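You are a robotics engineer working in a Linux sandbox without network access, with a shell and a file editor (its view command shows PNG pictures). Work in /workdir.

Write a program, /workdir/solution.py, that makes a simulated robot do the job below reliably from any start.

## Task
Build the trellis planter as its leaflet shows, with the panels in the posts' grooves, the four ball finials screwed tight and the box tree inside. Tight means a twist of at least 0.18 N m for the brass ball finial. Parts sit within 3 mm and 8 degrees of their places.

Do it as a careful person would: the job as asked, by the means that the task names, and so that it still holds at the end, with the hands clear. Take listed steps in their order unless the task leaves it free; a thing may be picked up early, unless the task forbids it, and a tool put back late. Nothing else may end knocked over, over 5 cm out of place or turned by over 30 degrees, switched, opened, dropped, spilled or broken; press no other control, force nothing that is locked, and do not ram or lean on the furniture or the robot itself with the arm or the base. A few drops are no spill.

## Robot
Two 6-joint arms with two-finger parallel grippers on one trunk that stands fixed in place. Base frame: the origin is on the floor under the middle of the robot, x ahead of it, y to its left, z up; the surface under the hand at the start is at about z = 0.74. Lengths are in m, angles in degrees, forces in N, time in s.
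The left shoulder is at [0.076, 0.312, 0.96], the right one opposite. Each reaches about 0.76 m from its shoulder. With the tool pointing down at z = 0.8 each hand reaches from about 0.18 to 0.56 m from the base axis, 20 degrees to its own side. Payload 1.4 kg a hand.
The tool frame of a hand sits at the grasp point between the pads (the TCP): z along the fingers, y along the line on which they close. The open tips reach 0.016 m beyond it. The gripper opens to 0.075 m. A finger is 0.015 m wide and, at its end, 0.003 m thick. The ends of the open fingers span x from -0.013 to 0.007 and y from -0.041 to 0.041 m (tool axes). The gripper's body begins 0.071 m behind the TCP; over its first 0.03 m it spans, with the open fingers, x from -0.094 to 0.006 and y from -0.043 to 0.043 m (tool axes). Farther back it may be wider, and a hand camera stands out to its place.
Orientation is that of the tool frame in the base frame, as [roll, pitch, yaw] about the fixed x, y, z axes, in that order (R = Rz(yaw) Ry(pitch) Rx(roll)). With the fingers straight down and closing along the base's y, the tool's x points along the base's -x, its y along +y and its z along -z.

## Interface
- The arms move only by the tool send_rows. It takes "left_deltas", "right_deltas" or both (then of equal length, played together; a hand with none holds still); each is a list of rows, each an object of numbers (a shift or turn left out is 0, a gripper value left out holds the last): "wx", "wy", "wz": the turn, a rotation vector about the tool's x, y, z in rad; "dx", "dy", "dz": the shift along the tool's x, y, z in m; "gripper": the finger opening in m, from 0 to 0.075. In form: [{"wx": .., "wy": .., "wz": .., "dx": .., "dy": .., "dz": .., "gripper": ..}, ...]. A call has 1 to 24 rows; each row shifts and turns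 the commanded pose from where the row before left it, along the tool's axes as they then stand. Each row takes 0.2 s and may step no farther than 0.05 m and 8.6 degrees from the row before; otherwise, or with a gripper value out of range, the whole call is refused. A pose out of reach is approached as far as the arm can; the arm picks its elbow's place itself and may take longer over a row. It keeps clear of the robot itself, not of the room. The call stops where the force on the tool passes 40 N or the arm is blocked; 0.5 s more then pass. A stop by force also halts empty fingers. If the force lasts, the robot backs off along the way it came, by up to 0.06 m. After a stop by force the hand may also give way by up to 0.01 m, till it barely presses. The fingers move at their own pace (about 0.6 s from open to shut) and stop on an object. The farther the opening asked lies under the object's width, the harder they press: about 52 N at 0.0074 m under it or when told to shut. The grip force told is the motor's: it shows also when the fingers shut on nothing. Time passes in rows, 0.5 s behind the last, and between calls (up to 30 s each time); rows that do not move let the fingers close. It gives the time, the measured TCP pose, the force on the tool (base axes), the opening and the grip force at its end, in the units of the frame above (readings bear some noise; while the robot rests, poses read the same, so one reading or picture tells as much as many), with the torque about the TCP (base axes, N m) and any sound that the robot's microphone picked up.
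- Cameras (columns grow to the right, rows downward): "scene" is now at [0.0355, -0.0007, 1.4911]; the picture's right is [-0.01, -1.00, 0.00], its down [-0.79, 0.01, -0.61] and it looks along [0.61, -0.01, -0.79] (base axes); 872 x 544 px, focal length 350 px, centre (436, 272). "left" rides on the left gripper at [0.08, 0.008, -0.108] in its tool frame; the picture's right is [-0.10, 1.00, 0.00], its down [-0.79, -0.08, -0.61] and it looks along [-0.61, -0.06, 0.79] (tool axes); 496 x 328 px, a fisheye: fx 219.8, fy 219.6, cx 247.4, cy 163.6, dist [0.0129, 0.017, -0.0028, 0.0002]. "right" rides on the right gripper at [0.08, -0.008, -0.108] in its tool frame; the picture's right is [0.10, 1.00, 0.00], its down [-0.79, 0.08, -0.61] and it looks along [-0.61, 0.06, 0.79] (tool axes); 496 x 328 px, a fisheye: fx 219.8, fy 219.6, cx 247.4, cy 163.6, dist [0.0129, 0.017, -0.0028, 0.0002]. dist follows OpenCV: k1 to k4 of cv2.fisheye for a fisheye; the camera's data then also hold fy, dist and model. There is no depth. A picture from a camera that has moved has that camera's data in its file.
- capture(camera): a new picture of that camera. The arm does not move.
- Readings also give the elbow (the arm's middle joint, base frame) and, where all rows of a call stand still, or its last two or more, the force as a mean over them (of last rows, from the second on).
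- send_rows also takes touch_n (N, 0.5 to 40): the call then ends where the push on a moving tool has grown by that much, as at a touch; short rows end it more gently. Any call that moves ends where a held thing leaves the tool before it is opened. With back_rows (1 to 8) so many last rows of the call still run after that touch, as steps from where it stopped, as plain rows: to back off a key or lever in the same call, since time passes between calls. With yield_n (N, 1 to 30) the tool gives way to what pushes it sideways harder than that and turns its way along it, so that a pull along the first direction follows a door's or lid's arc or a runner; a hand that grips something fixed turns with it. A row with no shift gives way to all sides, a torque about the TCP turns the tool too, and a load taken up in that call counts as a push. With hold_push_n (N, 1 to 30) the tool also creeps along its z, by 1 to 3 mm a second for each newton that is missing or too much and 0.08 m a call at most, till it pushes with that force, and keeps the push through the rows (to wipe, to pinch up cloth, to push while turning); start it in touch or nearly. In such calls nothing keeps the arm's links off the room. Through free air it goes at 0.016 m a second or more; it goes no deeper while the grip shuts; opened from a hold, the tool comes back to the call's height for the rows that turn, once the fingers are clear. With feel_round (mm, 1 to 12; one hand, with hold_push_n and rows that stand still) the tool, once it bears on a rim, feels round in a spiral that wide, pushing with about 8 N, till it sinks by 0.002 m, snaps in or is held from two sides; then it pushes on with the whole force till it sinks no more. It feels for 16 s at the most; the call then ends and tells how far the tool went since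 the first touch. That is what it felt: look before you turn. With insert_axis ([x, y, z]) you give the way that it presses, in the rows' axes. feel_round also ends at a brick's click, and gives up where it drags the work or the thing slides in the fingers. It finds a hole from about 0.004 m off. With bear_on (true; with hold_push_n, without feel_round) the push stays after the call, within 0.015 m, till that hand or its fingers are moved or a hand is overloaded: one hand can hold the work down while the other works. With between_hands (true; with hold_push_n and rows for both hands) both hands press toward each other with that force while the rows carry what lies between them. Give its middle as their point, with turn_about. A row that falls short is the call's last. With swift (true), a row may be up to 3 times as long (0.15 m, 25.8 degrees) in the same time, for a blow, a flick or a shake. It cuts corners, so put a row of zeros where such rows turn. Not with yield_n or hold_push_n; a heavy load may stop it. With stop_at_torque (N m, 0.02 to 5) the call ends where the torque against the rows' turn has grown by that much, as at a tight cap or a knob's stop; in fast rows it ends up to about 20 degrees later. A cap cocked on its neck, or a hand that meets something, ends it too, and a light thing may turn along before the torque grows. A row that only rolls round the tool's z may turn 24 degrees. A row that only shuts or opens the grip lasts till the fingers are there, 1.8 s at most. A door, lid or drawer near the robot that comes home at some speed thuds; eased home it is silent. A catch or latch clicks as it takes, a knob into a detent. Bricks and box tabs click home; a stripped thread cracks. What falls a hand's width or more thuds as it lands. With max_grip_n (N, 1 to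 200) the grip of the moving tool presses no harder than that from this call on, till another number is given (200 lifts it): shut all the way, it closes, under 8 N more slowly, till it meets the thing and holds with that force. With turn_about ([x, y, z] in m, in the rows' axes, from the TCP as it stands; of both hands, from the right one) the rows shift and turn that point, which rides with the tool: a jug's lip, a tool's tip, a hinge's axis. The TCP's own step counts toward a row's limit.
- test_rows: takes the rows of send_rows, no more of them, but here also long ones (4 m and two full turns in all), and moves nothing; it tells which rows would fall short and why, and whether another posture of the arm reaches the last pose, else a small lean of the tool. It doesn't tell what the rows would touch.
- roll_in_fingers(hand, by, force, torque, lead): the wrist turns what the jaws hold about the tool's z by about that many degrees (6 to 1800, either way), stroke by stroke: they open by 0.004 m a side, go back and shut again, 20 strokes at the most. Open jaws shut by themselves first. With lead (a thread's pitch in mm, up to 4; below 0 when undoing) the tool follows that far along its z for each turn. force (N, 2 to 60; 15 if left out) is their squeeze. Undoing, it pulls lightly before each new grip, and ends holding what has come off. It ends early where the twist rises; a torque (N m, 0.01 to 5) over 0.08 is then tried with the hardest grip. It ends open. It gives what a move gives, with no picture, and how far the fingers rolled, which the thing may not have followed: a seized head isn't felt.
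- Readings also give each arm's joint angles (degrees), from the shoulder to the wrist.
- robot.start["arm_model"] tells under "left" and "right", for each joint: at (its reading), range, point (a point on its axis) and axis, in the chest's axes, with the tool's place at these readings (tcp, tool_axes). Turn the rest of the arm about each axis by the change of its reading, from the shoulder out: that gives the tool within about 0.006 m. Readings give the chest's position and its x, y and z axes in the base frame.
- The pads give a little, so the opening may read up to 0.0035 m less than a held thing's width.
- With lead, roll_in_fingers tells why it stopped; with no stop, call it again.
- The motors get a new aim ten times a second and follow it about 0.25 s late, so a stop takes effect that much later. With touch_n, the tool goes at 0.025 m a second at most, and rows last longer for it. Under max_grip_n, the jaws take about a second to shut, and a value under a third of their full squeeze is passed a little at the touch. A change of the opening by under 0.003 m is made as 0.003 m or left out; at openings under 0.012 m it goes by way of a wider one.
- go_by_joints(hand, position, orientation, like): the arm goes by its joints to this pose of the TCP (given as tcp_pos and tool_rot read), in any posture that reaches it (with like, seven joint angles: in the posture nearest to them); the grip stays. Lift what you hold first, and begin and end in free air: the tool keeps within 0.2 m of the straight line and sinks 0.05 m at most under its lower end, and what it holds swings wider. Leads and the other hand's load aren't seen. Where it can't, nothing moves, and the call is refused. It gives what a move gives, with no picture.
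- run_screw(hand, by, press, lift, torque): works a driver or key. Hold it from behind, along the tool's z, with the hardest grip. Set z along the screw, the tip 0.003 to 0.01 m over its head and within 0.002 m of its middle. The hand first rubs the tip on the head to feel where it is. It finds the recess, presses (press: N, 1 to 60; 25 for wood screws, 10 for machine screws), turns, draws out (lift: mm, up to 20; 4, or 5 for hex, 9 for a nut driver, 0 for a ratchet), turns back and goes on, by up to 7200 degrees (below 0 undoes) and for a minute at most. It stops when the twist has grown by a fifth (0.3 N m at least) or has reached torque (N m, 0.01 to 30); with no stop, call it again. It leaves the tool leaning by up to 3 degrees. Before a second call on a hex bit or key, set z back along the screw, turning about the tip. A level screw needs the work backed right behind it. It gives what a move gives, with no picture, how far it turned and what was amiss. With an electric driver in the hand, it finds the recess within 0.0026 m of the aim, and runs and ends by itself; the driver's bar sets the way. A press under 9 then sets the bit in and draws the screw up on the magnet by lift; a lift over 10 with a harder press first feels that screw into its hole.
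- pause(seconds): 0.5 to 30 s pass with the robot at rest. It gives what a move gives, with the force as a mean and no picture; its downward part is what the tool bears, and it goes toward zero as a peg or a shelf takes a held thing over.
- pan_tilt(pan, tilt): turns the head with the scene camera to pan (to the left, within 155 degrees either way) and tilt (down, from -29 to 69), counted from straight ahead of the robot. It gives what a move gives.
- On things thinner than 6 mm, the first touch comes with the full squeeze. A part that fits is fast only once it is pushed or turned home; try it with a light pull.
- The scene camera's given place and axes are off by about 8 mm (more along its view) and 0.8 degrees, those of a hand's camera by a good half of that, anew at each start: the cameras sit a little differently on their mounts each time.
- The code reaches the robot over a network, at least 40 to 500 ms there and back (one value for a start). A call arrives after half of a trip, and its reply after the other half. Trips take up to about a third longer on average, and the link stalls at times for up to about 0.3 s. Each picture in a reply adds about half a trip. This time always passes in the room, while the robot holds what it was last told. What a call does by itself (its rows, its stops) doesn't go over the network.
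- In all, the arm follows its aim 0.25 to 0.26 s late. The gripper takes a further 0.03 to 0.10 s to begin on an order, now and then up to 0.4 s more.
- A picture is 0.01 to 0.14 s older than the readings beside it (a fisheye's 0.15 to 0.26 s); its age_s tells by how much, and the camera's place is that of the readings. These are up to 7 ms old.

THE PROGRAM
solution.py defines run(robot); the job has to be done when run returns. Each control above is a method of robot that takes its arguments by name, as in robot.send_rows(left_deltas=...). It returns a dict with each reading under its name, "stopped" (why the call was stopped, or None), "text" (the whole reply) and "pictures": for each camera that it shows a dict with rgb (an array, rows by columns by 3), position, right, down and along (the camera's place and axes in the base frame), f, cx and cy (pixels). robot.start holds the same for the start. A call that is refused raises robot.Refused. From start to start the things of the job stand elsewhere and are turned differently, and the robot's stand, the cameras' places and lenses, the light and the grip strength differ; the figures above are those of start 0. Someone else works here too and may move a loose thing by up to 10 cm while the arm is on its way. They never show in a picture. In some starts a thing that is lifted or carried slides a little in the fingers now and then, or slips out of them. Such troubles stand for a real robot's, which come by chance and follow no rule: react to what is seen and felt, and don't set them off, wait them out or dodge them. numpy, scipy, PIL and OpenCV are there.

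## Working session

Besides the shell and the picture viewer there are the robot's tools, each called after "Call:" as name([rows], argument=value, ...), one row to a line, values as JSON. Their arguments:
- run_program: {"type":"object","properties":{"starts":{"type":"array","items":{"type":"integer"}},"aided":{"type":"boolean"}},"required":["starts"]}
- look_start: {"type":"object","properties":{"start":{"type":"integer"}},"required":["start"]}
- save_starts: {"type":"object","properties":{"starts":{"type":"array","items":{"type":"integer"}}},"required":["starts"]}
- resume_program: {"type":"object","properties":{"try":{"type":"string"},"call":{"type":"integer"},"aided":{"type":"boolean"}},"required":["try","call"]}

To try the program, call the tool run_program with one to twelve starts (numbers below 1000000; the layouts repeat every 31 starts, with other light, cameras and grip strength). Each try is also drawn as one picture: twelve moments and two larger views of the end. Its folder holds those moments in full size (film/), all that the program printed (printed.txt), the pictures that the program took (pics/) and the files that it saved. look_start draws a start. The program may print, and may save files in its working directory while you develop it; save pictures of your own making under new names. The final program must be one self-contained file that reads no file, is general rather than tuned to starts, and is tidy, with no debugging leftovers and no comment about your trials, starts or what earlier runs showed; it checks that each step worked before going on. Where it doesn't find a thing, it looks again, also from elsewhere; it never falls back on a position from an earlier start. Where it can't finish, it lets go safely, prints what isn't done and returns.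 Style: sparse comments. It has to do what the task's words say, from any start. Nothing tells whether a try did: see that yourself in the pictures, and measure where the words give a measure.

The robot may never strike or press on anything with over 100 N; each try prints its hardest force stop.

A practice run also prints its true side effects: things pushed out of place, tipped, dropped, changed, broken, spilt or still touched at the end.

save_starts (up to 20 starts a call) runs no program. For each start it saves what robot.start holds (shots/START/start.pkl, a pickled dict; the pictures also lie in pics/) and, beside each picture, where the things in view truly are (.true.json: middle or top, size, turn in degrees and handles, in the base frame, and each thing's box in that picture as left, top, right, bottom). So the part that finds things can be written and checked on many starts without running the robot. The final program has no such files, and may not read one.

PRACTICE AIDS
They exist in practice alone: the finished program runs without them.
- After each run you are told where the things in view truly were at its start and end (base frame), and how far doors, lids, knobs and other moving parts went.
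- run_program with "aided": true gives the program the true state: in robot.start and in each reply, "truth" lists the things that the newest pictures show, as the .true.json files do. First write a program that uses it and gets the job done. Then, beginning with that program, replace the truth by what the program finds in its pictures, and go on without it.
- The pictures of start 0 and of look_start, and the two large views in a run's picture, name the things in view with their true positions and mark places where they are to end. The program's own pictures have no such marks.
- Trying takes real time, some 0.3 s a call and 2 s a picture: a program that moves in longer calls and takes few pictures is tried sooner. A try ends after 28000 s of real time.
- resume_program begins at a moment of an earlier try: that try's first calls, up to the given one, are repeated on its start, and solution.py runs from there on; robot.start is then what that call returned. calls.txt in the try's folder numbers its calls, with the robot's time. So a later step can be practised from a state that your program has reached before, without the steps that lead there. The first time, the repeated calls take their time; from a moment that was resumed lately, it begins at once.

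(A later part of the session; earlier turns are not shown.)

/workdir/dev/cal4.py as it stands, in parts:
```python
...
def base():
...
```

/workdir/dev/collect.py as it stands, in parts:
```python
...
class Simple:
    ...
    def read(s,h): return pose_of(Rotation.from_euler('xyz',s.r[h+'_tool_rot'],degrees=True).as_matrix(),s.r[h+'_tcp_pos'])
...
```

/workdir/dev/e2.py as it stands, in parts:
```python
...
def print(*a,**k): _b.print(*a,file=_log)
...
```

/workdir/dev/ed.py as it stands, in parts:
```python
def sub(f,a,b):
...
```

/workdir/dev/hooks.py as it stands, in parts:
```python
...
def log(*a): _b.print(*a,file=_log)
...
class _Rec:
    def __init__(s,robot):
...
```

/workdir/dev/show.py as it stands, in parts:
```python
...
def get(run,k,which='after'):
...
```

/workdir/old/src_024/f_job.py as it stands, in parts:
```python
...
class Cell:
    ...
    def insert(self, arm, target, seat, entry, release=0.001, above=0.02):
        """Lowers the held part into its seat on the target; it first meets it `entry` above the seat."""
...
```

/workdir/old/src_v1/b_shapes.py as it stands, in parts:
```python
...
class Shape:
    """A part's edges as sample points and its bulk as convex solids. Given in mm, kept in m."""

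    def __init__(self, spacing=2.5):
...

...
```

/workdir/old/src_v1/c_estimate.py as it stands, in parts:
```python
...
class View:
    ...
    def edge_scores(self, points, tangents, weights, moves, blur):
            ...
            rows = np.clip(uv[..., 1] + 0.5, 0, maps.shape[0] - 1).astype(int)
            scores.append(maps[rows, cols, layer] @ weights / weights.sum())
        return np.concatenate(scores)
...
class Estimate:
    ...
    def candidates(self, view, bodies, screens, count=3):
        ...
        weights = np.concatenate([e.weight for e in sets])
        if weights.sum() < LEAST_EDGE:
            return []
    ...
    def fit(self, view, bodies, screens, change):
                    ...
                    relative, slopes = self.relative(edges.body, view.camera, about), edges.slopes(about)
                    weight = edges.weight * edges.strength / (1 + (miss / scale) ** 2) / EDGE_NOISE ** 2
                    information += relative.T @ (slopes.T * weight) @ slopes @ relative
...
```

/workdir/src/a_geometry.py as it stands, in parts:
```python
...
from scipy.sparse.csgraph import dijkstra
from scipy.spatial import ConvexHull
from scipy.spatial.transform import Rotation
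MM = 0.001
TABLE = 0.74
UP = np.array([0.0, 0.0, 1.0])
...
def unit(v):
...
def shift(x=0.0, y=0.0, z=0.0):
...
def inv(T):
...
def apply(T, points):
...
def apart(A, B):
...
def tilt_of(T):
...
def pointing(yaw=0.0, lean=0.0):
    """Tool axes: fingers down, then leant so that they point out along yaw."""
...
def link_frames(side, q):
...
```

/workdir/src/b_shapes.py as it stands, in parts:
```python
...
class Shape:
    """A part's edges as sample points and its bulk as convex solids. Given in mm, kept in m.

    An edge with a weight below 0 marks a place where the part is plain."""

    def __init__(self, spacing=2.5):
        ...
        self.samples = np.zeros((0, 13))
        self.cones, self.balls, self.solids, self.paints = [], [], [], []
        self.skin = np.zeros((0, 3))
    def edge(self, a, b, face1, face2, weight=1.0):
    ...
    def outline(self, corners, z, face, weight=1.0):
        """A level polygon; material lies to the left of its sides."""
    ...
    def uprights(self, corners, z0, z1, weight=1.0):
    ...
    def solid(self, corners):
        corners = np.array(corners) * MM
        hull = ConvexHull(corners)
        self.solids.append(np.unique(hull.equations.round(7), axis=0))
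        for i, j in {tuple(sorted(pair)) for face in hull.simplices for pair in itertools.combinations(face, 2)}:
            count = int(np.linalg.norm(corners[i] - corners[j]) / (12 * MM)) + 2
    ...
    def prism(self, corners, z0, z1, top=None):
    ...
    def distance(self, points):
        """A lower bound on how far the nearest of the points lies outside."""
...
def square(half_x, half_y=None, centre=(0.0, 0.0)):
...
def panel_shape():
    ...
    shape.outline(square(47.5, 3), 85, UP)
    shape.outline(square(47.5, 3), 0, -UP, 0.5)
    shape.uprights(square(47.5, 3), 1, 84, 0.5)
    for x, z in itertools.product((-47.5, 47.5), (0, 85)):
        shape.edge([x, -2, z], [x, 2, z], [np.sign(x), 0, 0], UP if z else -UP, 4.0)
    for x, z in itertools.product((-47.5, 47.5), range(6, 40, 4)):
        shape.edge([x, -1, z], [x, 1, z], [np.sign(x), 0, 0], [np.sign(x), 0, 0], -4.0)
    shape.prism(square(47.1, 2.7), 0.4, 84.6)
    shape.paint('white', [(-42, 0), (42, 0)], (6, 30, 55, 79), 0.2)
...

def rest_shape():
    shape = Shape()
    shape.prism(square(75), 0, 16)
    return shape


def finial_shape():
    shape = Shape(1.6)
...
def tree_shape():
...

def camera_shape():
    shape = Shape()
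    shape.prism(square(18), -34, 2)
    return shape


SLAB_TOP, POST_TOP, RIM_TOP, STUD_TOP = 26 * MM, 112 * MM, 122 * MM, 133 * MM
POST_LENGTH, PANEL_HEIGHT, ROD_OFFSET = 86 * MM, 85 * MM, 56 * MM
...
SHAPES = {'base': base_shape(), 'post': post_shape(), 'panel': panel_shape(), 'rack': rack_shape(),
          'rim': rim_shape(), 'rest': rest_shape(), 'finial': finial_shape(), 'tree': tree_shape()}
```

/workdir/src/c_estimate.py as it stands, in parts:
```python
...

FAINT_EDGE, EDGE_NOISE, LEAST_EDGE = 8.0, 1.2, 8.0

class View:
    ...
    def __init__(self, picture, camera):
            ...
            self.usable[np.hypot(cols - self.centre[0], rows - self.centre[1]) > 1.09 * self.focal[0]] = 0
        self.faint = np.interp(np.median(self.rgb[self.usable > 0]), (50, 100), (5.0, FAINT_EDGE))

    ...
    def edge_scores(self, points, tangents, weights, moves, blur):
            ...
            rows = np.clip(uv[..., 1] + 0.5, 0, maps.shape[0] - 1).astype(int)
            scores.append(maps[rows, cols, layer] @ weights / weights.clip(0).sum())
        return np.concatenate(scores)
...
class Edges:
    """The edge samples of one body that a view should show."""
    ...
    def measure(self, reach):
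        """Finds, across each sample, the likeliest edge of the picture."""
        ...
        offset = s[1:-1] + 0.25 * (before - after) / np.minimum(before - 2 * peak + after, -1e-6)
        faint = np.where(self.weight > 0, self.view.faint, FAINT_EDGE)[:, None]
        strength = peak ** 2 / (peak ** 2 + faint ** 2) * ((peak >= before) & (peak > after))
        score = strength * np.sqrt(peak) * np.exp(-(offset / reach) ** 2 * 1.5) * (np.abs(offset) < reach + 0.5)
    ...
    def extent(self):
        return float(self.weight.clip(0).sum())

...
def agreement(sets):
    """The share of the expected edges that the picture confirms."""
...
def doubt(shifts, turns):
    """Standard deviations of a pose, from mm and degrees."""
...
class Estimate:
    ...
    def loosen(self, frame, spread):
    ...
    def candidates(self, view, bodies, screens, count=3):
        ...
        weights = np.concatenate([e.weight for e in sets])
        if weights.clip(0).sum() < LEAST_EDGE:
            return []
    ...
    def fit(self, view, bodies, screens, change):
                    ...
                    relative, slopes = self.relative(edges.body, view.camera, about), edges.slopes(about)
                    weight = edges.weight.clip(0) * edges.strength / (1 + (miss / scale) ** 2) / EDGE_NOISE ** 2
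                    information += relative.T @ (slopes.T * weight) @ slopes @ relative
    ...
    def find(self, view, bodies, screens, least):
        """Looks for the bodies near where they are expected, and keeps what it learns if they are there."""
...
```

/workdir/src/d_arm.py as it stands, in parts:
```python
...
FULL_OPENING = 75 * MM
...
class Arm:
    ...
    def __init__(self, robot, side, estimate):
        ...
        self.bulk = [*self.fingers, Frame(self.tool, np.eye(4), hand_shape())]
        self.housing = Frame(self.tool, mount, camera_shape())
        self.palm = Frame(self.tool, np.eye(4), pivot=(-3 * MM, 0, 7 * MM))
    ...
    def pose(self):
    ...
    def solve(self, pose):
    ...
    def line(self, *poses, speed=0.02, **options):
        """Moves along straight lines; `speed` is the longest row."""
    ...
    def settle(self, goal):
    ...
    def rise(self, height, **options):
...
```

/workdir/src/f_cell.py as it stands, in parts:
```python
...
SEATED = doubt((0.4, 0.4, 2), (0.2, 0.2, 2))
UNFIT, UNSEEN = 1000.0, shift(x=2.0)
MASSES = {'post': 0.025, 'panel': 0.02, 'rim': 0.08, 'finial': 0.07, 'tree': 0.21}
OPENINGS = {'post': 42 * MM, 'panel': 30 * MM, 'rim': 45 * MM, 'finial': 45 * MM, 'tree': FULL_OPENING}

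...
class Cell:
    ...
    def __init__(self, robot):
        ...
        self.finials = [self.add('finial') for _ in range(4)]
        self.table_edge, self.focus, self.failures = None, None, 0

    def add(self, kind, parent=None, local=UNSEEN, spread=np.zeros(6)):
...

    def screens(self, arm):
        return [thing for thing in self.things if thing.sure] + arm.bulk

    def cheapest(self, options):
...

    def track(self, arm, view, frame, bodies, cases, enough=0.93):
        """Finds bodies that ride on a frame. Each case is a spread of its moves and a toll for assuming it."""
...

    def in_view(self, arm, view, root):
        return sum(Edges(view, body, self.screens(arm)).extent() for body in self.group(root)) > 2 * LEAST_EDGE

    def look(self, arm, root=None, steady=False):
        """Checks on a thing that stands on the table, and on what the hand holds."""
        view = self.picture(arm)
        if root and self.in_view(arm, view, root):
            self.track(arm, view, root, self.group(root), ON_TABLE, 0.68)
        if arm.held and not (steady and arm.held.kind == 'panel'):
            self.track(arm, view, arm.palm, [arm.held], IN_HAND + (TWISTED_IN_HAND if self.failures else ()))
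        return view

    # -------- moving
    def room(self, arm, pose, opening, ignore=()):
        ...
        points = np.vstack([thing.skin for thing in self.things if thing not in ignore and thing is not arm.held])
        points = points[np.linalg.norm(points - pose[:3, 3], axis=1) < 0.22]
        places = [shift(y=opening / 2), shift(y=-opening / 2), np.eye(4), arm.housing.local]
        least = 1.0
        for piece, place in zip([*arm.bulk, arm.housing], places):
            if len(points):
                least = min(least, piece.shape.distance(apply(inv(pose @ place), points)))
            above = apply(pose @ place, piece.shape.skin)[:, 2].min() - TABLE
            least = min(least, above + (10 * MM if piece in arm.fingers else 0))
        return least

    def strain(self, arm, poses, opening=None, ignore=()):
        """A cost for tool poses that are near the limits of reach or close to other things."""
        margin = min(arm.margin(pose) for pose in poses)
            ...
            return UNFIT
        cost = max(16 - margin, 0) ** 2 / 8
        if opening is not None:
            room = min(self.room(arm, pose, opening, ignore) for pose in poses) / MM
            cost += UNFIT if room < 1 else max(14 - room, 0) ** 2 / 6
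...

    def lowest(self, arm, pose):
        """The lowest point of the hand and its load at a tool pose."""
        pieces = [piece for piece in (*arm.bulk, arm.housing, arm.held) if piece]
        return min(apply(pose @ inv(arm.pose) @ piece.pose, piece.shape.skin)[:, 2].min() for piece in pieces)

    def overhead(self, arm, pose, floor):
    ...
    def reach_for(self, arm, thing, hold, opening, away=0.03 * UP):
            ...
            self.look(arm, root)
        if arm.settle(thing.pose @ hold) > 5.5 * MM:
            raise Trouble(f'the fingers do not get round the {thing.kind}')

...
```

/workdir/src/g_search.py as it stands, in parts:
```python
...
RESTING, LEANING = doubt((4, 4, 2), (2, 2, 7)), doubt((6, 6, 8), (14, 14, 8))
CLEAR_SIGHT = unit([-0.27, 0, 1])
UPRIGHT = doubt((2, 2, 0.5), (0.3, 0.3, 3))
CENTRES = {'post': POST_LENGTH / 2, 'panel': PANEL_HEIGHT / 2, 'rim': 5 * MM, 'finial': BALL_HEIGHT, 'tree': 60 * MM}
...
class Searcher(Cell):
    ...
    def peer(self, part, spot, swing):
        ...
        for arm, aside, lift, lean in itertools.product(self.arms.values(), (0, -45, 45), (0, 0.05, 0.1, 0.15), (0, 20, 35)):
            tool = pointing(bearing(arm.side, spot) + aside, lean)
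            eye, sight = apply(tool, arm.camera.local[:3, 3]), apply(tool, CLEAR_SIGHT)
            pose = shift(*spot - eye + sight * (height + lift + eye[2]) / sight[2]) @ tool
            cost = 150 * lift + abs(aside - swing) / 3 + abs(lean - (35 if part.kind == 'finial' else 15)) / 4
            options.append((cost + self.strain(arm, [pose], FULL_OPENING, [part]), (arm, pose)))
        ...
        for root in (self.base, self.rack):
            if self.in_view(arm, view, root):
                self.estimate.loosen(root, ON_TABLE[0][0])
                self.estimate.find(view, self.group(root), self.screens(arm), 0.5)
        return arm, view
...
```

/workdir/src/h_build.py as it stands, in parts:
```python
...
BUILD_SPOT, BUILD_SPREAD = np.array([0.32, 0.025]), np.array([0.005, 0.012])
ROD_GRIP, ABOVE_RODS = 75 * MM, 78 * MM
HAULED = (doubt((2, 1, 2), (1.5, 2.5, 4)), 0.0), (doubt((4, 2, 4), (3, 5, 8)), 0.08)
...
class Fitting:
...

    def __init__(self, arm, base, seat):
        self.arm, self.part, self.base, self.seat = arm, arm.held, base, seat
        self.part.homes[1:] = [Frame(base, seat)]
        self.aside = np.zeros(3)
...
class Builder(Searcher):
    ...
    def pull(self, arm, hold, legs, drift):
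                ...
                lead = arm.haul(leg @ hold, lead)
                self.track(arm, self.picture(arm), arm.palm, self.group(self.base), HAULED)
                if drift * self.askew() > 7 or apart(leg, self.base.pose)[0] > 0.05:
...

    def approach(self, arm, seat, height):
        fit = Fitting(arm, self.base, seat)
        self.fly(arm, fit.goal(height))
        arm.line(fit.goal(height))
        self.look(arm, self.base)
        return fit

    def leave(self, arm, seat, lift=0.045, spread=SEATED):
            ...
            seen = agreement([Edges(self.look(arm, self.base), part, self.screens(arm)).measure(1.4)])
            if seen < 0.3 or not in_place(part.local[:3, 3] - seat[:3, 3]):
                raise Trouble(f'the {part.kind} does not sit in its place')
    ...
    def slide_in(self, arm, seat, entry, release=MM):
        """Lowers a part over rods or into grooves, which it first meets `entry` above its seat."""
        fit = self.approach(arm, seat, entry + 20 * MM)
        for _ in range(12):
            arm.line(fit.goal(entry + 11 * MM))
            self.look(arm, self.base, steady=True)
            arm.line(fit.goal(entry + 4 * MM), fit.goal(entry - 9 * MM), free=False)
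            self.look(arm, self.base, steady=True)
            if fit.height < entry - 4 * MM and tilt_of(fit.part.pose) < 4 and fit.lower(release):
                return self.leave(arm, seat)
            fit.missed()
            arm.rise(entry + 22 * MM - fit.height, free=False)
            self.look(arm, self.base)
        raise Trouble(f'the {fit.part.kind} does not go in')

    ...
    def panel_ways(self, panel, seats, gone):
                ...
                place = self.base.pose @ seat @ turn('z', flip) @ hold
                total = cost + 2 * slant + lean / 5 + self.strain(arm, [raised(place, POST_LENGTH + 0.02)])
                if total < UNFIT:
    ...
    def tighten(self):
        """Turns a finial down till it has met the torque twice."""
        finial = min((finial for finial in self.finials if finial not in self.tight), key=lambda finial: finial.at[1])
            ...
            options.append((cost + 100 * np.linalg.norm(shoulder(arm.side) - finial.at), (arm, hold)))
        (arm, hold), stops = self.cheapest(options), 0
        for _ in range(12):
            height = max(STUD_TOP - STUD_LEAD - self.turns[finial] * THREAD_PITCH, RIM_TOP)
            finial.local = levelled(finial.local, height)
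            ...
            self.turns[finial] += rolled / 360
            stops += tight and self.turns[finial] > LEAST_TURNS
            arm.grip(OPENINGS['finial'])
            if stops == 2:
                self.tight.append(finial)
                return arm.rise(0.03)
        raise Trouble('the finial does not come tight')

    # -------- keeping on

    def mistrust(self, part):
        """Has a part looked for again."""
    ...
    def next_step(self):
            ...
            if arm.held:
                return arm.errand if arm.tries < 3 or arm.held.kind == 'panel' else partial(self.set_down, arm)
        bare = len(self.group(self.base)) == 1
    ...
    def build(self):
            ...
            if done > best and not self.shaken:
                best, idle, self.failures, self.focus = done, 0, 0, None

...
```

View /workdir/v/a.png

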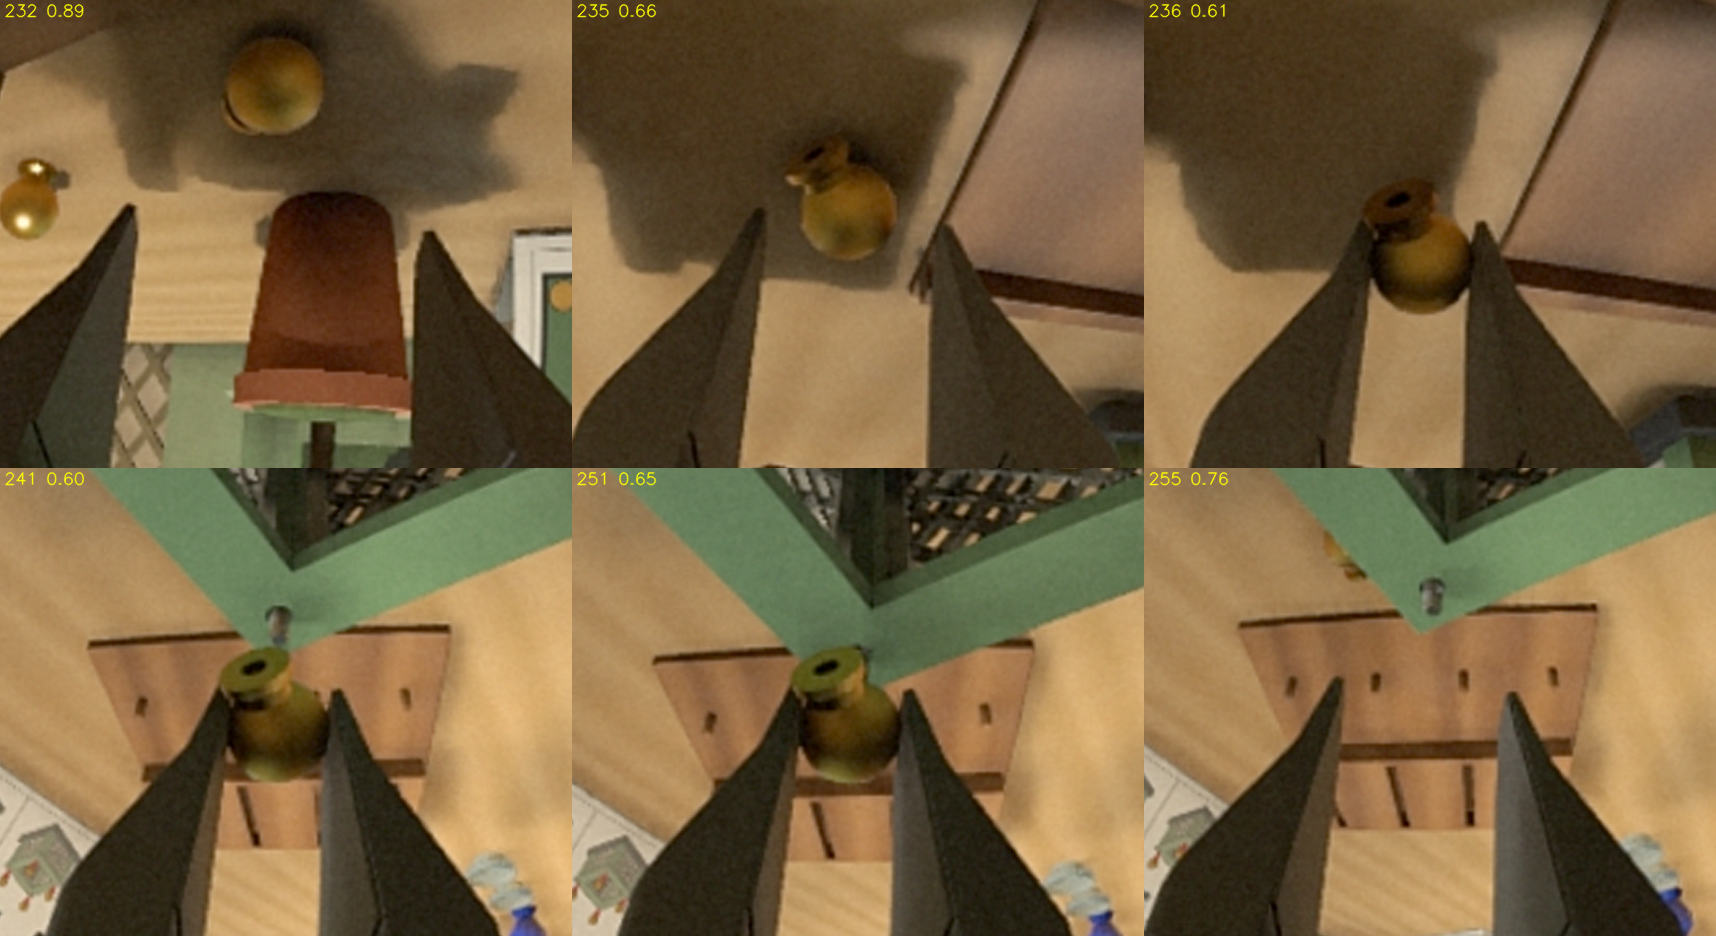

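```bash
cd /workdir; sed -n '/^peer 228/,/^FOUND/p' runs/029_start61/log.txt | cut -c1-150 | sed 's/      guess//' | awk '{print}' | head -60; cd dev; cat t16.py; python show.py 029_start61 228 230 231 -s 2.6 -b 140,20,360,200 -c 3 -n
```

```text
peer 228 right [ 0.548 -0.172  0.74 ] [549.1 -164.0 806.9 | -179.9 35.0 -165.1]
 [544.0 -168.0 740.0 | 0.0 0.0 0.0] -> [544.3 -167.8 738.9 | -0.0 0.0 0.7] [20.5 36.3] 0.56 merit 7.8
 [507.2 -181.7 769.1 | -0.0 86.0 30.0] -> [516.4 -176.3 774.3 | 27.0 89.8 66.0] [37.6 85.3] 0.44 merit 7.7
 [520.0 -176.0 757.0 | 0.0 0.0 0.0] -> [523.1 -176.9 755.4 | 0.0 -0.1 0.1] [39.4 78.9] 0.50 merit 11.8
 [561.7 -151.2 752.1 | 0.0 86.0 -120.0] -> [560.1 -148.6 751.9 | -0.2 85.9 -117.8] [26.2 44.8] 0.58 merit 10.5
 [571.5 -168.0 752.1 | 0.0 86.0 180.0] -> [570.0 -163.2 751.1 | 1.6 85.7 -171.1] [31.  48.9] 0.63 merit 13.9
 [543.5 -172.0 769.1 | 0.0 86.0 180.0] -> [543.4 -169.0 767.2 | -4.1 84.1 -167.9] [42.9 86.9] 0.49 merit 12.5
 [504.5 -172.0 769.1 | 0.0 86.0 0.0] -> [505.2 -173.9 768.8 | 1.1 85.7 -3.0] [40.9 90.4] 0.45 merit 9.3
 [539.2 -177.7 752.1 | -0.0 86.0 30.0] -> [538.3 -174.5 751.3 | -0.6 86.9 29.6] [30.1 47.6] 0.63 merit 13.5
 [533.2 -173.0 752.1 | -0.0 86.0 15.0] -> [534.1 -173.4 752.2 | -5.2 87.3 17.6] [27.9 48.8] 0.57 merit 10.8
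 [546.8 -167.0 769.1 | -0.0 86.0 -165.0] -> [543.9 -166.7 767.5 | -0.4 84.5 -157.3] [46.4 86.5] 0.54 merit 16.1
 [564.8 -154.3 752.1 | 0.0 86.0 -150.0] -> [567.5 -157.0 752.3 | 5.9 85.8 -149.5] [28.7 48.2] 0.60 merit 11.9
 [537.7 -155.2 769.1 | 0.0 86.0 -120.0] -> [542.5 -162.6 767.3 | 6.1 86.4 -133.4] [34.3 87.5] 0.39 merit 3.6
 [544.8 -162.3 769.1 | 0.0 86.0 -150.0] -> [543.3 -165.8 767.7 | 1.1 84.5 -152.7] [45.7 86.7] 0.53 merit 15.4
 [542.3 -184.8 752.1 | 0.0 86.0 60.0] -> [542.3 -183.2 751.9 | 0.5 85.9 63.0] [27.9 42.1] 0.66 merit 13.2
 [518.3 -188.8 769.1 | 0.0 86.0 60.0] -> [517.8 -188.9 767.8 | -0.5 86.1 50.7] [40.9 85.6] 0.48 merit 10.9
 [505.2 -177.0 769.1 | -0.0 86.0 15.0] -> [510.8 -182.2 767.6 | 1.8 85.9 25.5] [42.4 86.9] 0.49 merit 12.0
 [562.8 -169.0 752.1 | -0.0 86.0 165.0] -> [563.8 -174.0 753.1 | -6.2 86.0 150.5] [28.3 48.9] 0.58 merit 11.2
 [532.5 -168.0 752.1 | 0.0 86.0 0.0] -> [531.7 -164.6 752.0 | 0.8 86.1 -2.5] [29.6 46.9] 0.63 merit 13.1
 [538.2 -185.8 752.1 | 0.0 86.0 45.0] -> [539.5 -183.1 752.2 | 0.5 85.5 56.7] [25.9 42.9] 0.60 merit 10.9
 [565.8 -150.2 752.1 | 0.0 86.0 -135.0] -> [567.0 -152.6 751.9 | 10.5 86.2 -130.8] [30.1 50.7] 0.59 merit 12.3
 [566.8 -163.0 752.1 | -0.0 86.0 -165.0] -> [566.2 -160.1 751.5 | 0.1 85.1 -160.6] [28.7 47.4] 0.61 merit 12.1
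 [542.8 -177.0 769.1 | -0.0 86.0 165.0] -> [539.0 -181.0 770.0 | 3.6 85.8 162.6] [43.1 93.1] 0.46 merit 10.5
 [510.2 -189.8 769.1 | 0.0 86.0 45.0] -> [510.7 -175.7 773.4 | -3.7 87.2 35.7] [38.5 87.5] 0.44 merit 7.9
 [529.2 -159.0 752.1 | 0.0 86.0 -15.0] -> [530.7 -158.3 752.1 | 0.3 85.4 -19.6] [26.6 43.7] 0.61 merit 11.3
 [537.8 -162.2 769.1 | 0.0 86.0 -135.0] -> [541.0 -165.6 767.8 | 3.3 84.3 -146.2] [46.9 87.4] 0.54 merit 16.3
 [505.2 -167.0 769.1 | 0.0 86.0 -15.0] -> [505.1 -169.4 768.9 | 1.0 86.2 -16.7] [43.  89.9] 0.48 merit 11.5
 [541.0 -165.6 767.8 | 3.3 84.3 -146.2] -> [545.4 -165.2 762.6 | 4.1 75.9 -152.9] [43.4 81.3] 0.53 merit 14.9
 [543.9 -166.7 767.5 | -0.4 84.5 -157.3] -> [546.5 -165.7 762.4 | -5.3 76.3 -164.6] [44.3 80.9] 0.55 merit 16.0
 [543.3 -165.8 767.7 | 1.1 84.5 -152.7] -> [546.5 -165.4 762.2 | 9.4 75.9 -148.8] [43.8 80.7] 0.54 merit 15.5
 [544.0 -168.0 740.0 | 0.0 0.0 0.0] -> [547.0 -168.8 736.3 | -5.7 -1.8 0.2] [23.7 32.8] 0.72 merit 12.2
 [507.2 -181.7 769.1 | -0.0 86.0 30.0] -> [509.1 -178.8 783.6 | -172.2 81.5 -130.3] [46.7 94. ] 0.50 merit 13.8
 [520.0 -176.0 757.0 | 0.0 0.0 0.0] -> [529.1 -176.1 755.1 | 2.1 -14.6 -3.2] [37.5 73.9] 0.51 merit 11.7
 [568.4 -191.3 740.0 | 0.0 0.0 -0.0] -> [568.7 -187.7 740.1 | 0.0 -0.0 -0.0] [20.  58.6] 0.34 merit -0.6
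cost 0 of 27
   look 229 call 474 base+finial+panel+post+rim 0.81 moved [-0.3 -0.4 -1.2] [-0.2  0.  -0.3] (1.1s)
peer 230 right [ 0.524 -0.175  0.757] [518.9 -168.7 824.5 | 179.8 35.1 -120.0]
 [541.0 -165.6 767.8 | 3.3 84.3 -146.2] -> [535.4 -165.4 763.4 | 4.9 83.7 -144.2] [ 75.3 157.8] 0.48 merit 20.0
 [543.9 -166.7 767.5 | -0.4 84.5 -157.3] -> [537.9 -166.5 762.6 | -1.8 84.2 -158.2] [ 71.4 151.6] 0.47 merit 18.4
 [546.5 -165.7 762.4 | -5.3 76.3 -164.6] -> [539.2 -164.8 758.1 | -5.4 76.0 -164.4] [ 70.5 136.1] 0.52 merit 22.9
 [546.5 -165.4 762.2 | 9.4 75.9 -148.8] -> [539.4 -164.5 757.2 | 8.9 74.8 -149.1] [ 67.2 134.5] 0.50 merit 20.1
 [547.0 -168.8 736.3 | -5.7 -1.8 0.2] -> [548.5 -170.2 735.6 | -5.9 -2.2 0.2] [48.1 67.9] 0.71 merit 24.3
cost 0 of 27
peer 231 right [ 0.548 -0.168  0.74 ] [554.7 -162.4 806.6 | 179.9 35.0 150.0]
 [548.5 -170.2 735.6 | -5.9 -2.2 0.2] -> [550.6 -168.3 734.7 | -5.9 -2.2 0.2] [ 77.2 101.4] 0.76 merit 41.7
 [539.2 -164.8 758.1 | -5.4 76.0 -164.4] -> [545.0 -158.5 759.8 | -4.8 77.0 -164.3] [ 95.8 201.5] 0.48 merit 25.3
 [539.4 -164.5 757.2 | 8.9 74.8 -149.1] -> [544.8 -158.4 759.3 | 10.1 75.7 -148.5] [ 90.8 200.8] 0.45 merit 20.5
 [535.4 -165.4 763.4 | 4.9 83.7 -144.2] -> [540.6 -169.4 774.0 | 6.9 84.3 -142.7] [102.5 231.2] 0.44 merit 21.6
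 [537.9 -166.5 762.6 | -1.8 84.2 -158.2] -> [541.6 -169.4 774.0 | -2.3 84.0 -158.2] [100.6 227.7] 0.44 merit 20.9
   look 232 call 478 finial 0.89 moved [ 1.8  0.6 -0.2] [ 0.  -0.1  0. ] (0.1s)
FOUND finial None [551.1 -166.0 740.0 | 0.0 0.0 0.1] tilt 0 
"""t16.py run [n peers]: offline guess on recorded peers"""
from show import *
import time,re,warnings
warnings.simplefilter('ignore')
ims=[]
for run in sys.argv[2:]:
    L=[l for l in open(glob.glob(f'/workdir/runs/{run}*')[0]+'/log.txt') if l.startswith('peer')]
    for l in L[:int(sys.argv[1])]:
        k=int(l.split()[1]);spot=np.array(re.search(r'\[(.*?)\]',l).group(1).split(),float)
        job,v,(part,),screens,d=get(run,k);arm=job.arms[l.split()[2]]
        pic=dict(rgb=v.rgb,f=v.focal[0],fy=v.focal[1],cx=v.centre[0]+.5,cy=v.centre[1]+.5,dist=v.dist)
        v=Overview(pic,v.camera);t0=time.time()
        G=job.guess(arm,v,part,spot)
        T=[t for t in d['truth'] if part.kind in t['name']];T=min(T,key=lambda t:np.linalg.norm(np.array(t['centre'])-spot)) if T else None
        print(run,k,part.kind,spot,'%.1fs'%(time.time()-t0),T and (T['centre'],T['yaw'],T['tilt']))
        for t,p in G[:3]: print('    %.2f %5.1f'%(t[0]/t[1],t@(1,-.35)),centre_of(part,p).round(3)*1000,'tilt %.0f'%tilt_of(p),brief(p))
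        if G: job.lay(part,G[0][1],doubt(1,1))
        im=overlay(v,[part] if G else [],screens,1.0);cv2.putText(im,run[-2:]+' %d'%k,(4,16),0,.55,(0,255,255),1,cv2.LINE_AA);ims.append(im)
mosaic(ims,3,'/workdir/v/a.png')
```

View /workdir/v/a.png

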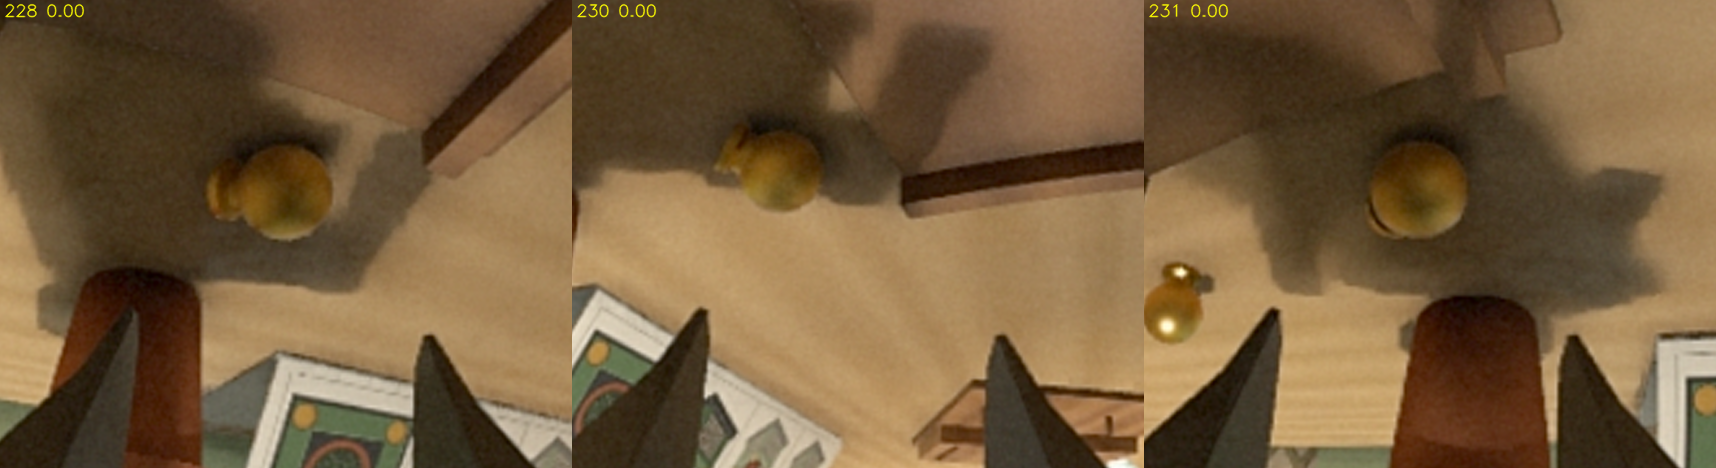

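```bash
cd /workdir/dev; cat > t18.py <<'E'
"""agreement of each just-seated part"""
from show import *
import re
res={}
for f in sorted(glob.glob('/workdir/runs/029*/log.txt')):
    run=f.split('/')[-2];L=open(f).read().split('\n')
    for i,l in enumerate(L):
        if l.startswith('seated'):
            kind=l.split()[1]
            for j in range(i-1,i-4,-1):
                k=int(L[j].split()[1]) if L[j].startswith('   look') else None
                if k and os.path.exists(f'/workdir/runs/{run}/look%03d.pkl'%k): break
            job,v,bodies,screens,d=get(run,k)
            arm=[a for a in job.arms.values() if a.camera is v.camera][0]
            c=[b for b in bodies if b.kind==kind]
            part=min(c,key=lambda b:np.linalg.norm((b.at-arm.pose[:3,3])[:2]))
            e=Edges(v,part,screens).measure(1.4)
            res.setdefault(kind,[]).append((round(agreement([e]),2),int(e.extent()),run[-2:],k))
for k,v in res.items(): print(k,len(v),sorted(v)[:9],'median',np.median([x[0] for x in v]),'least extent',min(x[1] for x in v))
E
python t18.py
```

```text
post 48 [(0.61, 118, '65', 65), (0.72, 119, '59', 74), (0.73, 139, '65', 80), (0.74, 115, '67', 67), (0.74, 131, '58', 63), (0.75, 138, '65', 108), (0.75, 143, '65', 123), (0.75, 146, '67', 134), (0.76, 136, '59', 127)] median 0.825 least extent 113
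panel 44 [(0.58, 89, '59', 200), (0.66, 83, '65', 135), (0.67, 103, '58', 148), (0.73, 74, '61', 141), (0.74, 73, '59', 187), (0.74, 100, '56', 177), (0.76, 62, '63', 170), (0.79, 59, '61', 153), (0.79, 71, '58', 135)] median 0.9 least extent 59
rim 10 [(0.83, 370, '60', 164), (0.85, 376, '64', 163), (0.86, 374, '59', 215), (0.89, 360, '58', 162), (0.89, 392, '56', 231), (0.91, 365, '57', 146), (0.91, 372, '61', 176), (0.92, 374, '62', 170), (0.92, 380, '66', 199)] median 0.9 least extent 360
finial 41 [(0.32, 69, '61', 255), (0.54, 67, '58', 193), (0.54, 68, '60', 242), (0.55, 69, '64', 224), (0.58, 68, '59', 290), (0.62, 65, '58', 246), (0.62, 69, '60', 202), (0.65, 68, '59', 272), (0.67, 67, '67', 276)] median 0.74 least extent 63
tree 10 [(0.73, 129, '59', 352), (0.74, 165, '60', 312), (0.76, 116, '66', 416), (0.76, 179, '64', 313), (0.78, 161, '62', 284), (0.79, 161, '56', 354), (0.81, 166, '58', 315), (0.82, 135, '67', 361), (0.82, 161, '61', 410)] median 0.785 least extent 116
```

```bash
cd /workdir; cat > /tmp/e1.py <<'E'
import sys;sys.path.insert(0,'/workdir/dev')
from ed import sub
# ---- shapes
sub('src/b_shapes.py','''    """A part's edges as sample points and its bulk as convex solids. Given in mm, kept in m.

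    An edge with a weight below 0 marks a place where the part is plain."""
''','''    """A part's edges as sample points and its bulk as convex solids. Given in mm, kept in m."""
''')
sub('src/b_shapes.py','''    for x, z in itertools.product((-47.5, 47.5), (0, 85)):
        shape.edge([x, -2, z], [x, 2, z], [np.sign(x), 0, 0], UP if z else -UP, 4.0)
    for x, z in itertools.product((-47.5, 47.5), range(6, 40, 4)):
        shape.edge([x, -1, z], [x, 1, z], [np.sign(x), 0, 0], [np.sign(x), 0, 0], -4.0)
''','')
sub('src/b_shapes.py','''    shape.outline(square(47.5, 3), 0, -UP, 0.5)
    shape.uprights(square(47.5, 3), 1, 84, 0.5)
''','''    shape.outline(square(47.5, 3), 0, -UP, 0.8)
    shape.uprights(square(47.5, 3), 1, 84, 0.8)
''')
sub('src/b_shapes.py','self.cones, self.balls, self.solids, self.paints = [], [], [], []','self.cones, self.balls, self.solids, self.hulls, self.paints = [], [], [], [], []')
sub('src/b_shapes.py','''        hull = ConvexHull(corners)
''','''        hull = ConvexHull(corners)
        self.hulls.append(corners)
''')
sub('src/b_shapes.py','''def camera_shape():
    shape = Shape()
    shape.prism(square(18), -34, 2)
    return shape
''','''def block_shape(corners, z0, z1):
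    shape = Shape()
    shape.prism(corners, z0, z1)
    return shape
''')
sub('src/b_shapes.py','''def rest_shape():
    shape = Shape()
    shape.prism(square(75), 0, 16)
    return shape


''','')
sub('src/b_shapes.py',"'rest': rest_shape(), 'finial': finial_shape(), 'tree': tree_shape()}","'rest': block_shape(square(75), 0, 16), 'finial': finial_shape(), 'tree': tree_shape()}\nCAMERA_HOUSING, WRIST = block_shape(square(18), -34, 2), block_shape(square(61, 35, (26, 0)), -36, 100)")
sub('src/d_arm.py','camera_shape()','CAMERA_HOUSING')
# ---- no negative edge weights
sub('src/c_estimate.py','@ weights / weights.clip(0).sum())','@ weights / weights.sum())')
sub('src/c_estimate.py','''        faint = np.where(self.weight > 0, self.view.faint, FAINT_EDGE)[:, None]
        strength = peak ** 2 / (peak ** 2 + faint ** 2)''','''        strength = peak ** 2 / (peak ** 2 + self.view.faint ** 2)''')
sub('src/c_estimate.py','float(self.weight.clip(0).sum())','float(self.weight.sum())')
sub('src/c_estimate.py','if weights.clip(0).sum() < LEAST_EDGE','if weights.sum() < LEAST_EDGE')
sub('src/c_estimate.py','edges.weight.clip(0) * edges.strength','edges.weight * edges.strength')
sub('src/c_estimate.py','FAINT_EDGE, EDGE_NOISE, LEAST_EDGE = 8.0, 1.2, 8.0','EDGE_NOISE, LEAST_EDGE = 1.2, 8.0')
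sub('src/c_estimate.py','(5.0, FAINT_EDGE)','(5.0, 8.0)')
sub('src/a_geometry.py','from scipy.spatial import ConvexHull','from scipy.spatial import ConvexHull, KDTree')
# ---- cell
sub('src/f_cell.py','''        self.table_edge, self.focus, self.failures = None, None, 0
''','''        self.table_edge, self.focus, self.failures, self.balked = None, None, 0, []
''')
sub('src/f_cell.py','''    def screens(self, arm):
        return [thing for thing in self.things if thing.sure] + arm.bulk
''','''    def screens(self):
        hands = [piece for arm in self.arms.values() for piece in arm.bulk]
        return [thing for thing in self.things if thing.sure] + hands
''')
sub('src/f_cell.py','def track(self, arm, view, frame','def track(self, view, frame')
sub('src/f_cell.py','def in_view(self, arm, view, root)','def in_view(self, view, root)')
sub('src/f_cell.py','''    def look(self, arm, root=None, steady=False):
        """Checks on a thing that stands on the table, and on what the hand holds."""
        view = self.picture(arm)
        if root and self.in_view(arm, view, root):
            self.track(arm, view, root, self.group(root), ON_TABLE, 0.68)
        if arm.held and not (steady and arm.held.kind == 'panel'):
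            self.track(arm, view, arm.palm, [arm.held], IN_HAND + (TWISTED_IN_HAND if self.failures else ()))
        return view
''','''    def look(self, arm, root=None, holder=None):
        """Checks on a thing that stands on the table, and on what this hand or the other one holds."""
        view, holder = self.picture(arm), holder or arm
        if root and self.in_view(view, root):
            self.track(view, root, self.group(root), ON_TABLE, 0.68)
        if arm.held and arm.held.kind == 'panel':
            # Seen edge on, a panel does not show how it has slid in the fingers.
            self.estimate.loosen(arm.palm, doubt((0, 0.2, 0), (0.2, 0, 0.2)))
            self.estimate.find(view, [arm.held], self.screens(), 0.5)
        elif holder.held:
            twisted = self.failures or holder is not arm
            self.track(view, holder.palm, [holder.held], IN_HAND + (TWISTED_IN_HAND if twisted else ()))
        return view
''')
sub('src/f_cell.py','''        points = points[np.linalg.norm(points - pose[:3, 3], axis=1) < 0.22]
        places = [shift(y=opening / 2), shift(y=-opening / 2), np.eye(4), arm.housing.local]
        least = 1.0
        for piece, place in zip([*arm.bulk, arm.housing], places):
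            if len(points):
                least = min(least, piece.shape.distance(apply(inv(pose @ place), points)))
            above = apply(pose @ place, piece.shape.skin)[:, 2].min() - TABLE
            least = min(least, above + (10 * MM if piece in arm.fingers else 0))
        return least
''','''        places = [pose @ shift(y=opening / 2), pose @ shift(y=-opening / 2), pose, pose @ arm.housing.local,
                  link_frames(arm.side, arm.solve(pose)[0])[4]]
        shapes = [piece.shape for piece in (*arm.bulk, arm.housing)] + [WRIST]
        least = 1.0
        for shape, place, reach, sink in zip(shapes, places, (0.14, 0.14, 0.22, 0.07, 0.15), (10 * MM, 10 * MM, 0, 0, 0)):
            near = points[np.linalg.norm(points - place[:3, 3], axis=1) < reach]
            if len(near):
                least = min(least, shape.distance(apply(inv(place), near)))
            least = min(least, apply(place, shape.skin)[:, 2].min() - TABLE + sink)
        return least
''')
sub('src/f_cell.py','''        """A cost for tool poses that are near the limits of reach or close to other things."""''','''        """A cost for tool poses that are near the limits of reach, close to other things or were blocked before."""''')
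sub('src/f_cell.py','''        cost = max(16 - margin, 0) ** 2 / 8
''','''        cost = max(16 - margin, 0) ** 2 / 8
        cost += 30 * sum(np.all(np.less(apart(poses[0], pose), (0.02, 18))) for pose in self.balked)
''')
sub('src/f_cell.py','''    def lowest(self, arm, pose):
        """The lowest point of the hand and its load at a tool pose."""
        pieces = [piece for piece in (*arm.bulk, arm.housing, arm.held) if piece]
        return min(apply(pose @ inv(arm.pose) @ piece.pose, piece.shape.skin)[:, 2].min() for piece in pieces)
''','''    def hand_points(self, arm, pose):
        """Points on the hand and its load at a tool pose."""
        pieces = [piece for piece in (*arm.bulk, arm.housing, arm.held) if piece]
        return np.vstack([apply(pose @ inv(arm.pose) @ piece.pose, piece.shape.skin) for piece in pieces])

    def lowest(self, arm, pose):
        return self.hand_points(arm, pose)[:, 2].min()

    def sighting(self, arm, spot, aside, lean, height):
        """A tool pose, `height` above a spot, from which the camera sees it clear of the fingers."""
        tool = pointing(bearing(arm.side, spot) + aside, lean)
        eye, sight = apply(tool, arm.camera.local[:3, 3]), apply(tool, CLEAR_SIGHT)
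        return shift(*spot - eye + sight * (height + eye[2]) / sight[2]) @ tool
''')
sub('src/f_cell.py','''        if arm.settle(thing.pose @ hold) > 5.5 * MM:
''','''        if arm.settle(thing.pose @ hold) > 6.5 * MM:
            self.balked.append(thing.pose @ hold)
''')
sub('src/f_cell.py','UNFIT, UNSEEN = 1000.0, shift(x=2.0)\n','UNFIT, UNSEEN = 1000.0, shift(x=2.0)\nCLEAR_SIGHT = unit([-0.27, 0, 1])\n')
sub('src/g_search.py','CLEAR_SIGHT = unit([-0.27, 0, 1])\n','')
sub('src/g_search.py','''            tool = pointing(bearing(arm.side, spot) + aside, lean)
            eye, sight = apply(tool, arm.camera.local[:3, 3]), apply(tool, CLEAR_SIGHT)
            pose = shift(*spot - eye + sight * (height + lift + eye[2]) / sight[2]) @ tool
''','''            pose = self.sighting(arm, spot, aside, lean, height + lift)
''')
# ---- build
sub('src/h_build.py','self.track(arm, self.picture(arm), arm.palm','self.track(self.picture(arm), arm.palm')
sub('src/h_build.py','''    def __init__(self, arm, base, seat):
        self.arm, self.part, self.base, self.seat = arm, arm.held, base, seat
''','''    def __init__(self, arm, base, seat):
        self.arm, self.part, self.base, self.seat, self.watchers = arm, arm.held, base, seat, [arm]
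''')
sub('src/h_build.py','''    def approach(self, arm, seat, height):
        fit = Fitting(arm, self.base, seat)
        self.fly(arm, fit.goal(height))
        arm.line(fit.goal(height))
        self.look(arm, self.base)
        return fit
''','''    def watch(self, fit):
        """Brings the free hand to where its camera sees the face of a panel above its grooves."""
        arm, place = next(arm for arm in self.arms.values() if not arm.held), self.base.pose @ fit.seat
        busy = KDTree(np.vstack([self.hand_points(fit.arm, fit.goal(height)) for height in (0, 0.07, 0.14)]))
        spot, options = apply(place, POST_LENGTH * UP), []
        for aside, lean, height in itertools.product(range(-30, 31, 15), (25, 35, 45), (0.12, 0.15, 0.18, 0.21)):
            pose = self.sighting(arm, spot, aside, lean, height)
            sight = spot - apply(pose, arm.camera.local[:3, 3])
            gap = busy.query(self.hand_points(arm, pose)[::3])[0].min() / MM
            cost = 100 * np.linalg.norm(sight) - 30 * abs(unit(sight) @ place[:3, 1]) + max(75 - gap, 0) ** 2 / 30
            options.append((cost + self.strain(arm, [pose], FULL_OPENING) if gap > 45 else UNFIT, pose))
        pose = self.cheapest(options)
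        self.fly(arm, pose, FULL_OPENING)
        arm.line(pose)
        fit.watchers.append(arm)

    def check(self, fit):
        for arm in fit.watchers:
            self.look(arm, self.base, fit.arm)

    def approach(self, arm, seat, height):
        fit = Fitting(arm, self.base, seat)
        if fit.part.kind == 'panel':
            self.watch(fit)
        self.fly(arm, fit.goal(height))
        arm.line(fit.goal(height))
        self.check(fit)
        return fit
''')
sub('src/h_build.py','if seen < 0.3 or','if seen < 0.44 or')
sub('src/h_build.py','''        fit = self.approach(arm, seat, entry + 20 * MM)
        for _ in range(12):
            arm.line(fit.goal(entry + 11 * MM))
            self.look(arm, self.base, steady=True)
            arm.line(fit.goal(entry + 4 * MM), fit.goal(entry - 9 * MM), free=False)
            self.look(arm, self.base, steady=True)
            if fit.height < entry - 4 * MM and tilt_of(fit.part.pose) < 4 and fit.lower(release):
                return self.leave(arm, seat)
            fit.missed()
            arm.rise(entry + 22 * MM - fit.height, free=False)
            self.look(arm, self.base)
''','''        hover = max(entry + 20 * MM, ABOVE_STUDS - seat[2, 3])
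        fit = self.approach(arm, seat, hover)
        for _ in range(10):
            arm.line(fit.goal(hover), fit.goal(entry + 11 * MM), free=False)
            self.check(fit)
            if fit.height < entry + 18 * MM:
                arm.line(fit.goal(entry + 4 * MM), fit.goal(entry - 9 * MM), free=False)
                self.check(fit)
            if fit.height < entry - 4 * MM and tilt_of(fit.part.pose) < 4 and fit.lower(release):
                return self.leave(arm, seat)
            fit.missed()
            arm.rise(hover - fit.height, free=False)
            self.check(fit)
''')
sub('src/h_build.py','ROD_GRIP, ABOVE_RODS = 75 * MM, 78 * MM','ROD_GRIP, ABOVE_RODS, ABOVE_STUDS = 75 * MM, 78 * MM, STUD_TOP + 13 * MM')
sub('src/h_build.py','self.strain(arm, [raised(place, POST_LENGTH + 0.02)])','self.strain(arm, [raised(place, ABOVE_STUDS - SLAB_TOP)])')
sub('src/h_build.py','''        """Turns a finial down till it has met the torque twice."""''','''        """Turns a finial down till it meets the torque twice running and goes no farther."""''')
sub('src/h_build.py','''        (arm, hold), stops = self.cheapest(options), 0
        for _ in range(12):
''','''        (arm, hold), met, stalls = self.cheapest(options), False, 0
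        for _ in range(30):
''')
sub('src/h_build.py','''            stops += tight and self.turns[finial] > LEAST_TURNS
            arm.grip(OPENINGS['finial'])
            if stops == 2:
                self.tight.append(finial)
                return arm.rise(0.03)
''','''            arm.grip(OPENINGS['finial'])
            stalls = stalls + 1 if rolled < 60 else 0
            if met and tight and stalls and self.turns[finial] > LEAST_TURNS:
                self.tight.append(finial)
                return arm.rise(0.03)
            if stalls > 3:
                break
            met = tight
''')
sub('src/h_build.py',"return arm.errand if arm.tries < 3 or arm.held.kind == 'panel' else partial(self.set_down, arm)","return arm.errand if arm.tries < 3 else partial(self.set_down, arm)")
sub('src/h_build.py','best, idle, self.failures, self.focus = done, 0, 0, None','best, idle, self.failures, self.focus, self.balked = done, 0, 0, None, []')
import re
for f in ('f_cell','g_search','h_build'):
    p='/workdir/src/%s.py'%f;s=open(p).read().replace('self.screens(arm)','self.screens()').replace('self.in_view(arm, view','self.in_view(view');open(p,'w').write(s)
E
python /tmp/e1.py && grep -n "steady\|screens(arm\|\.track(" src/*.py dev/hooks.py dev/dry.py
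```

```text
src/f_cell.py:109:            self.track(view, root, self.group(root), ON_TABLE, 0.68)
src/f_cell.py:116:            self.track(view, holder.palm, [holder.held], IN_HAND + (TWISTED_IN_HAND if twisted else ()))
src/h_build.py:133:                self.track(self.picture(arm), arm.palm, self.group(self.base), HAULED)
```

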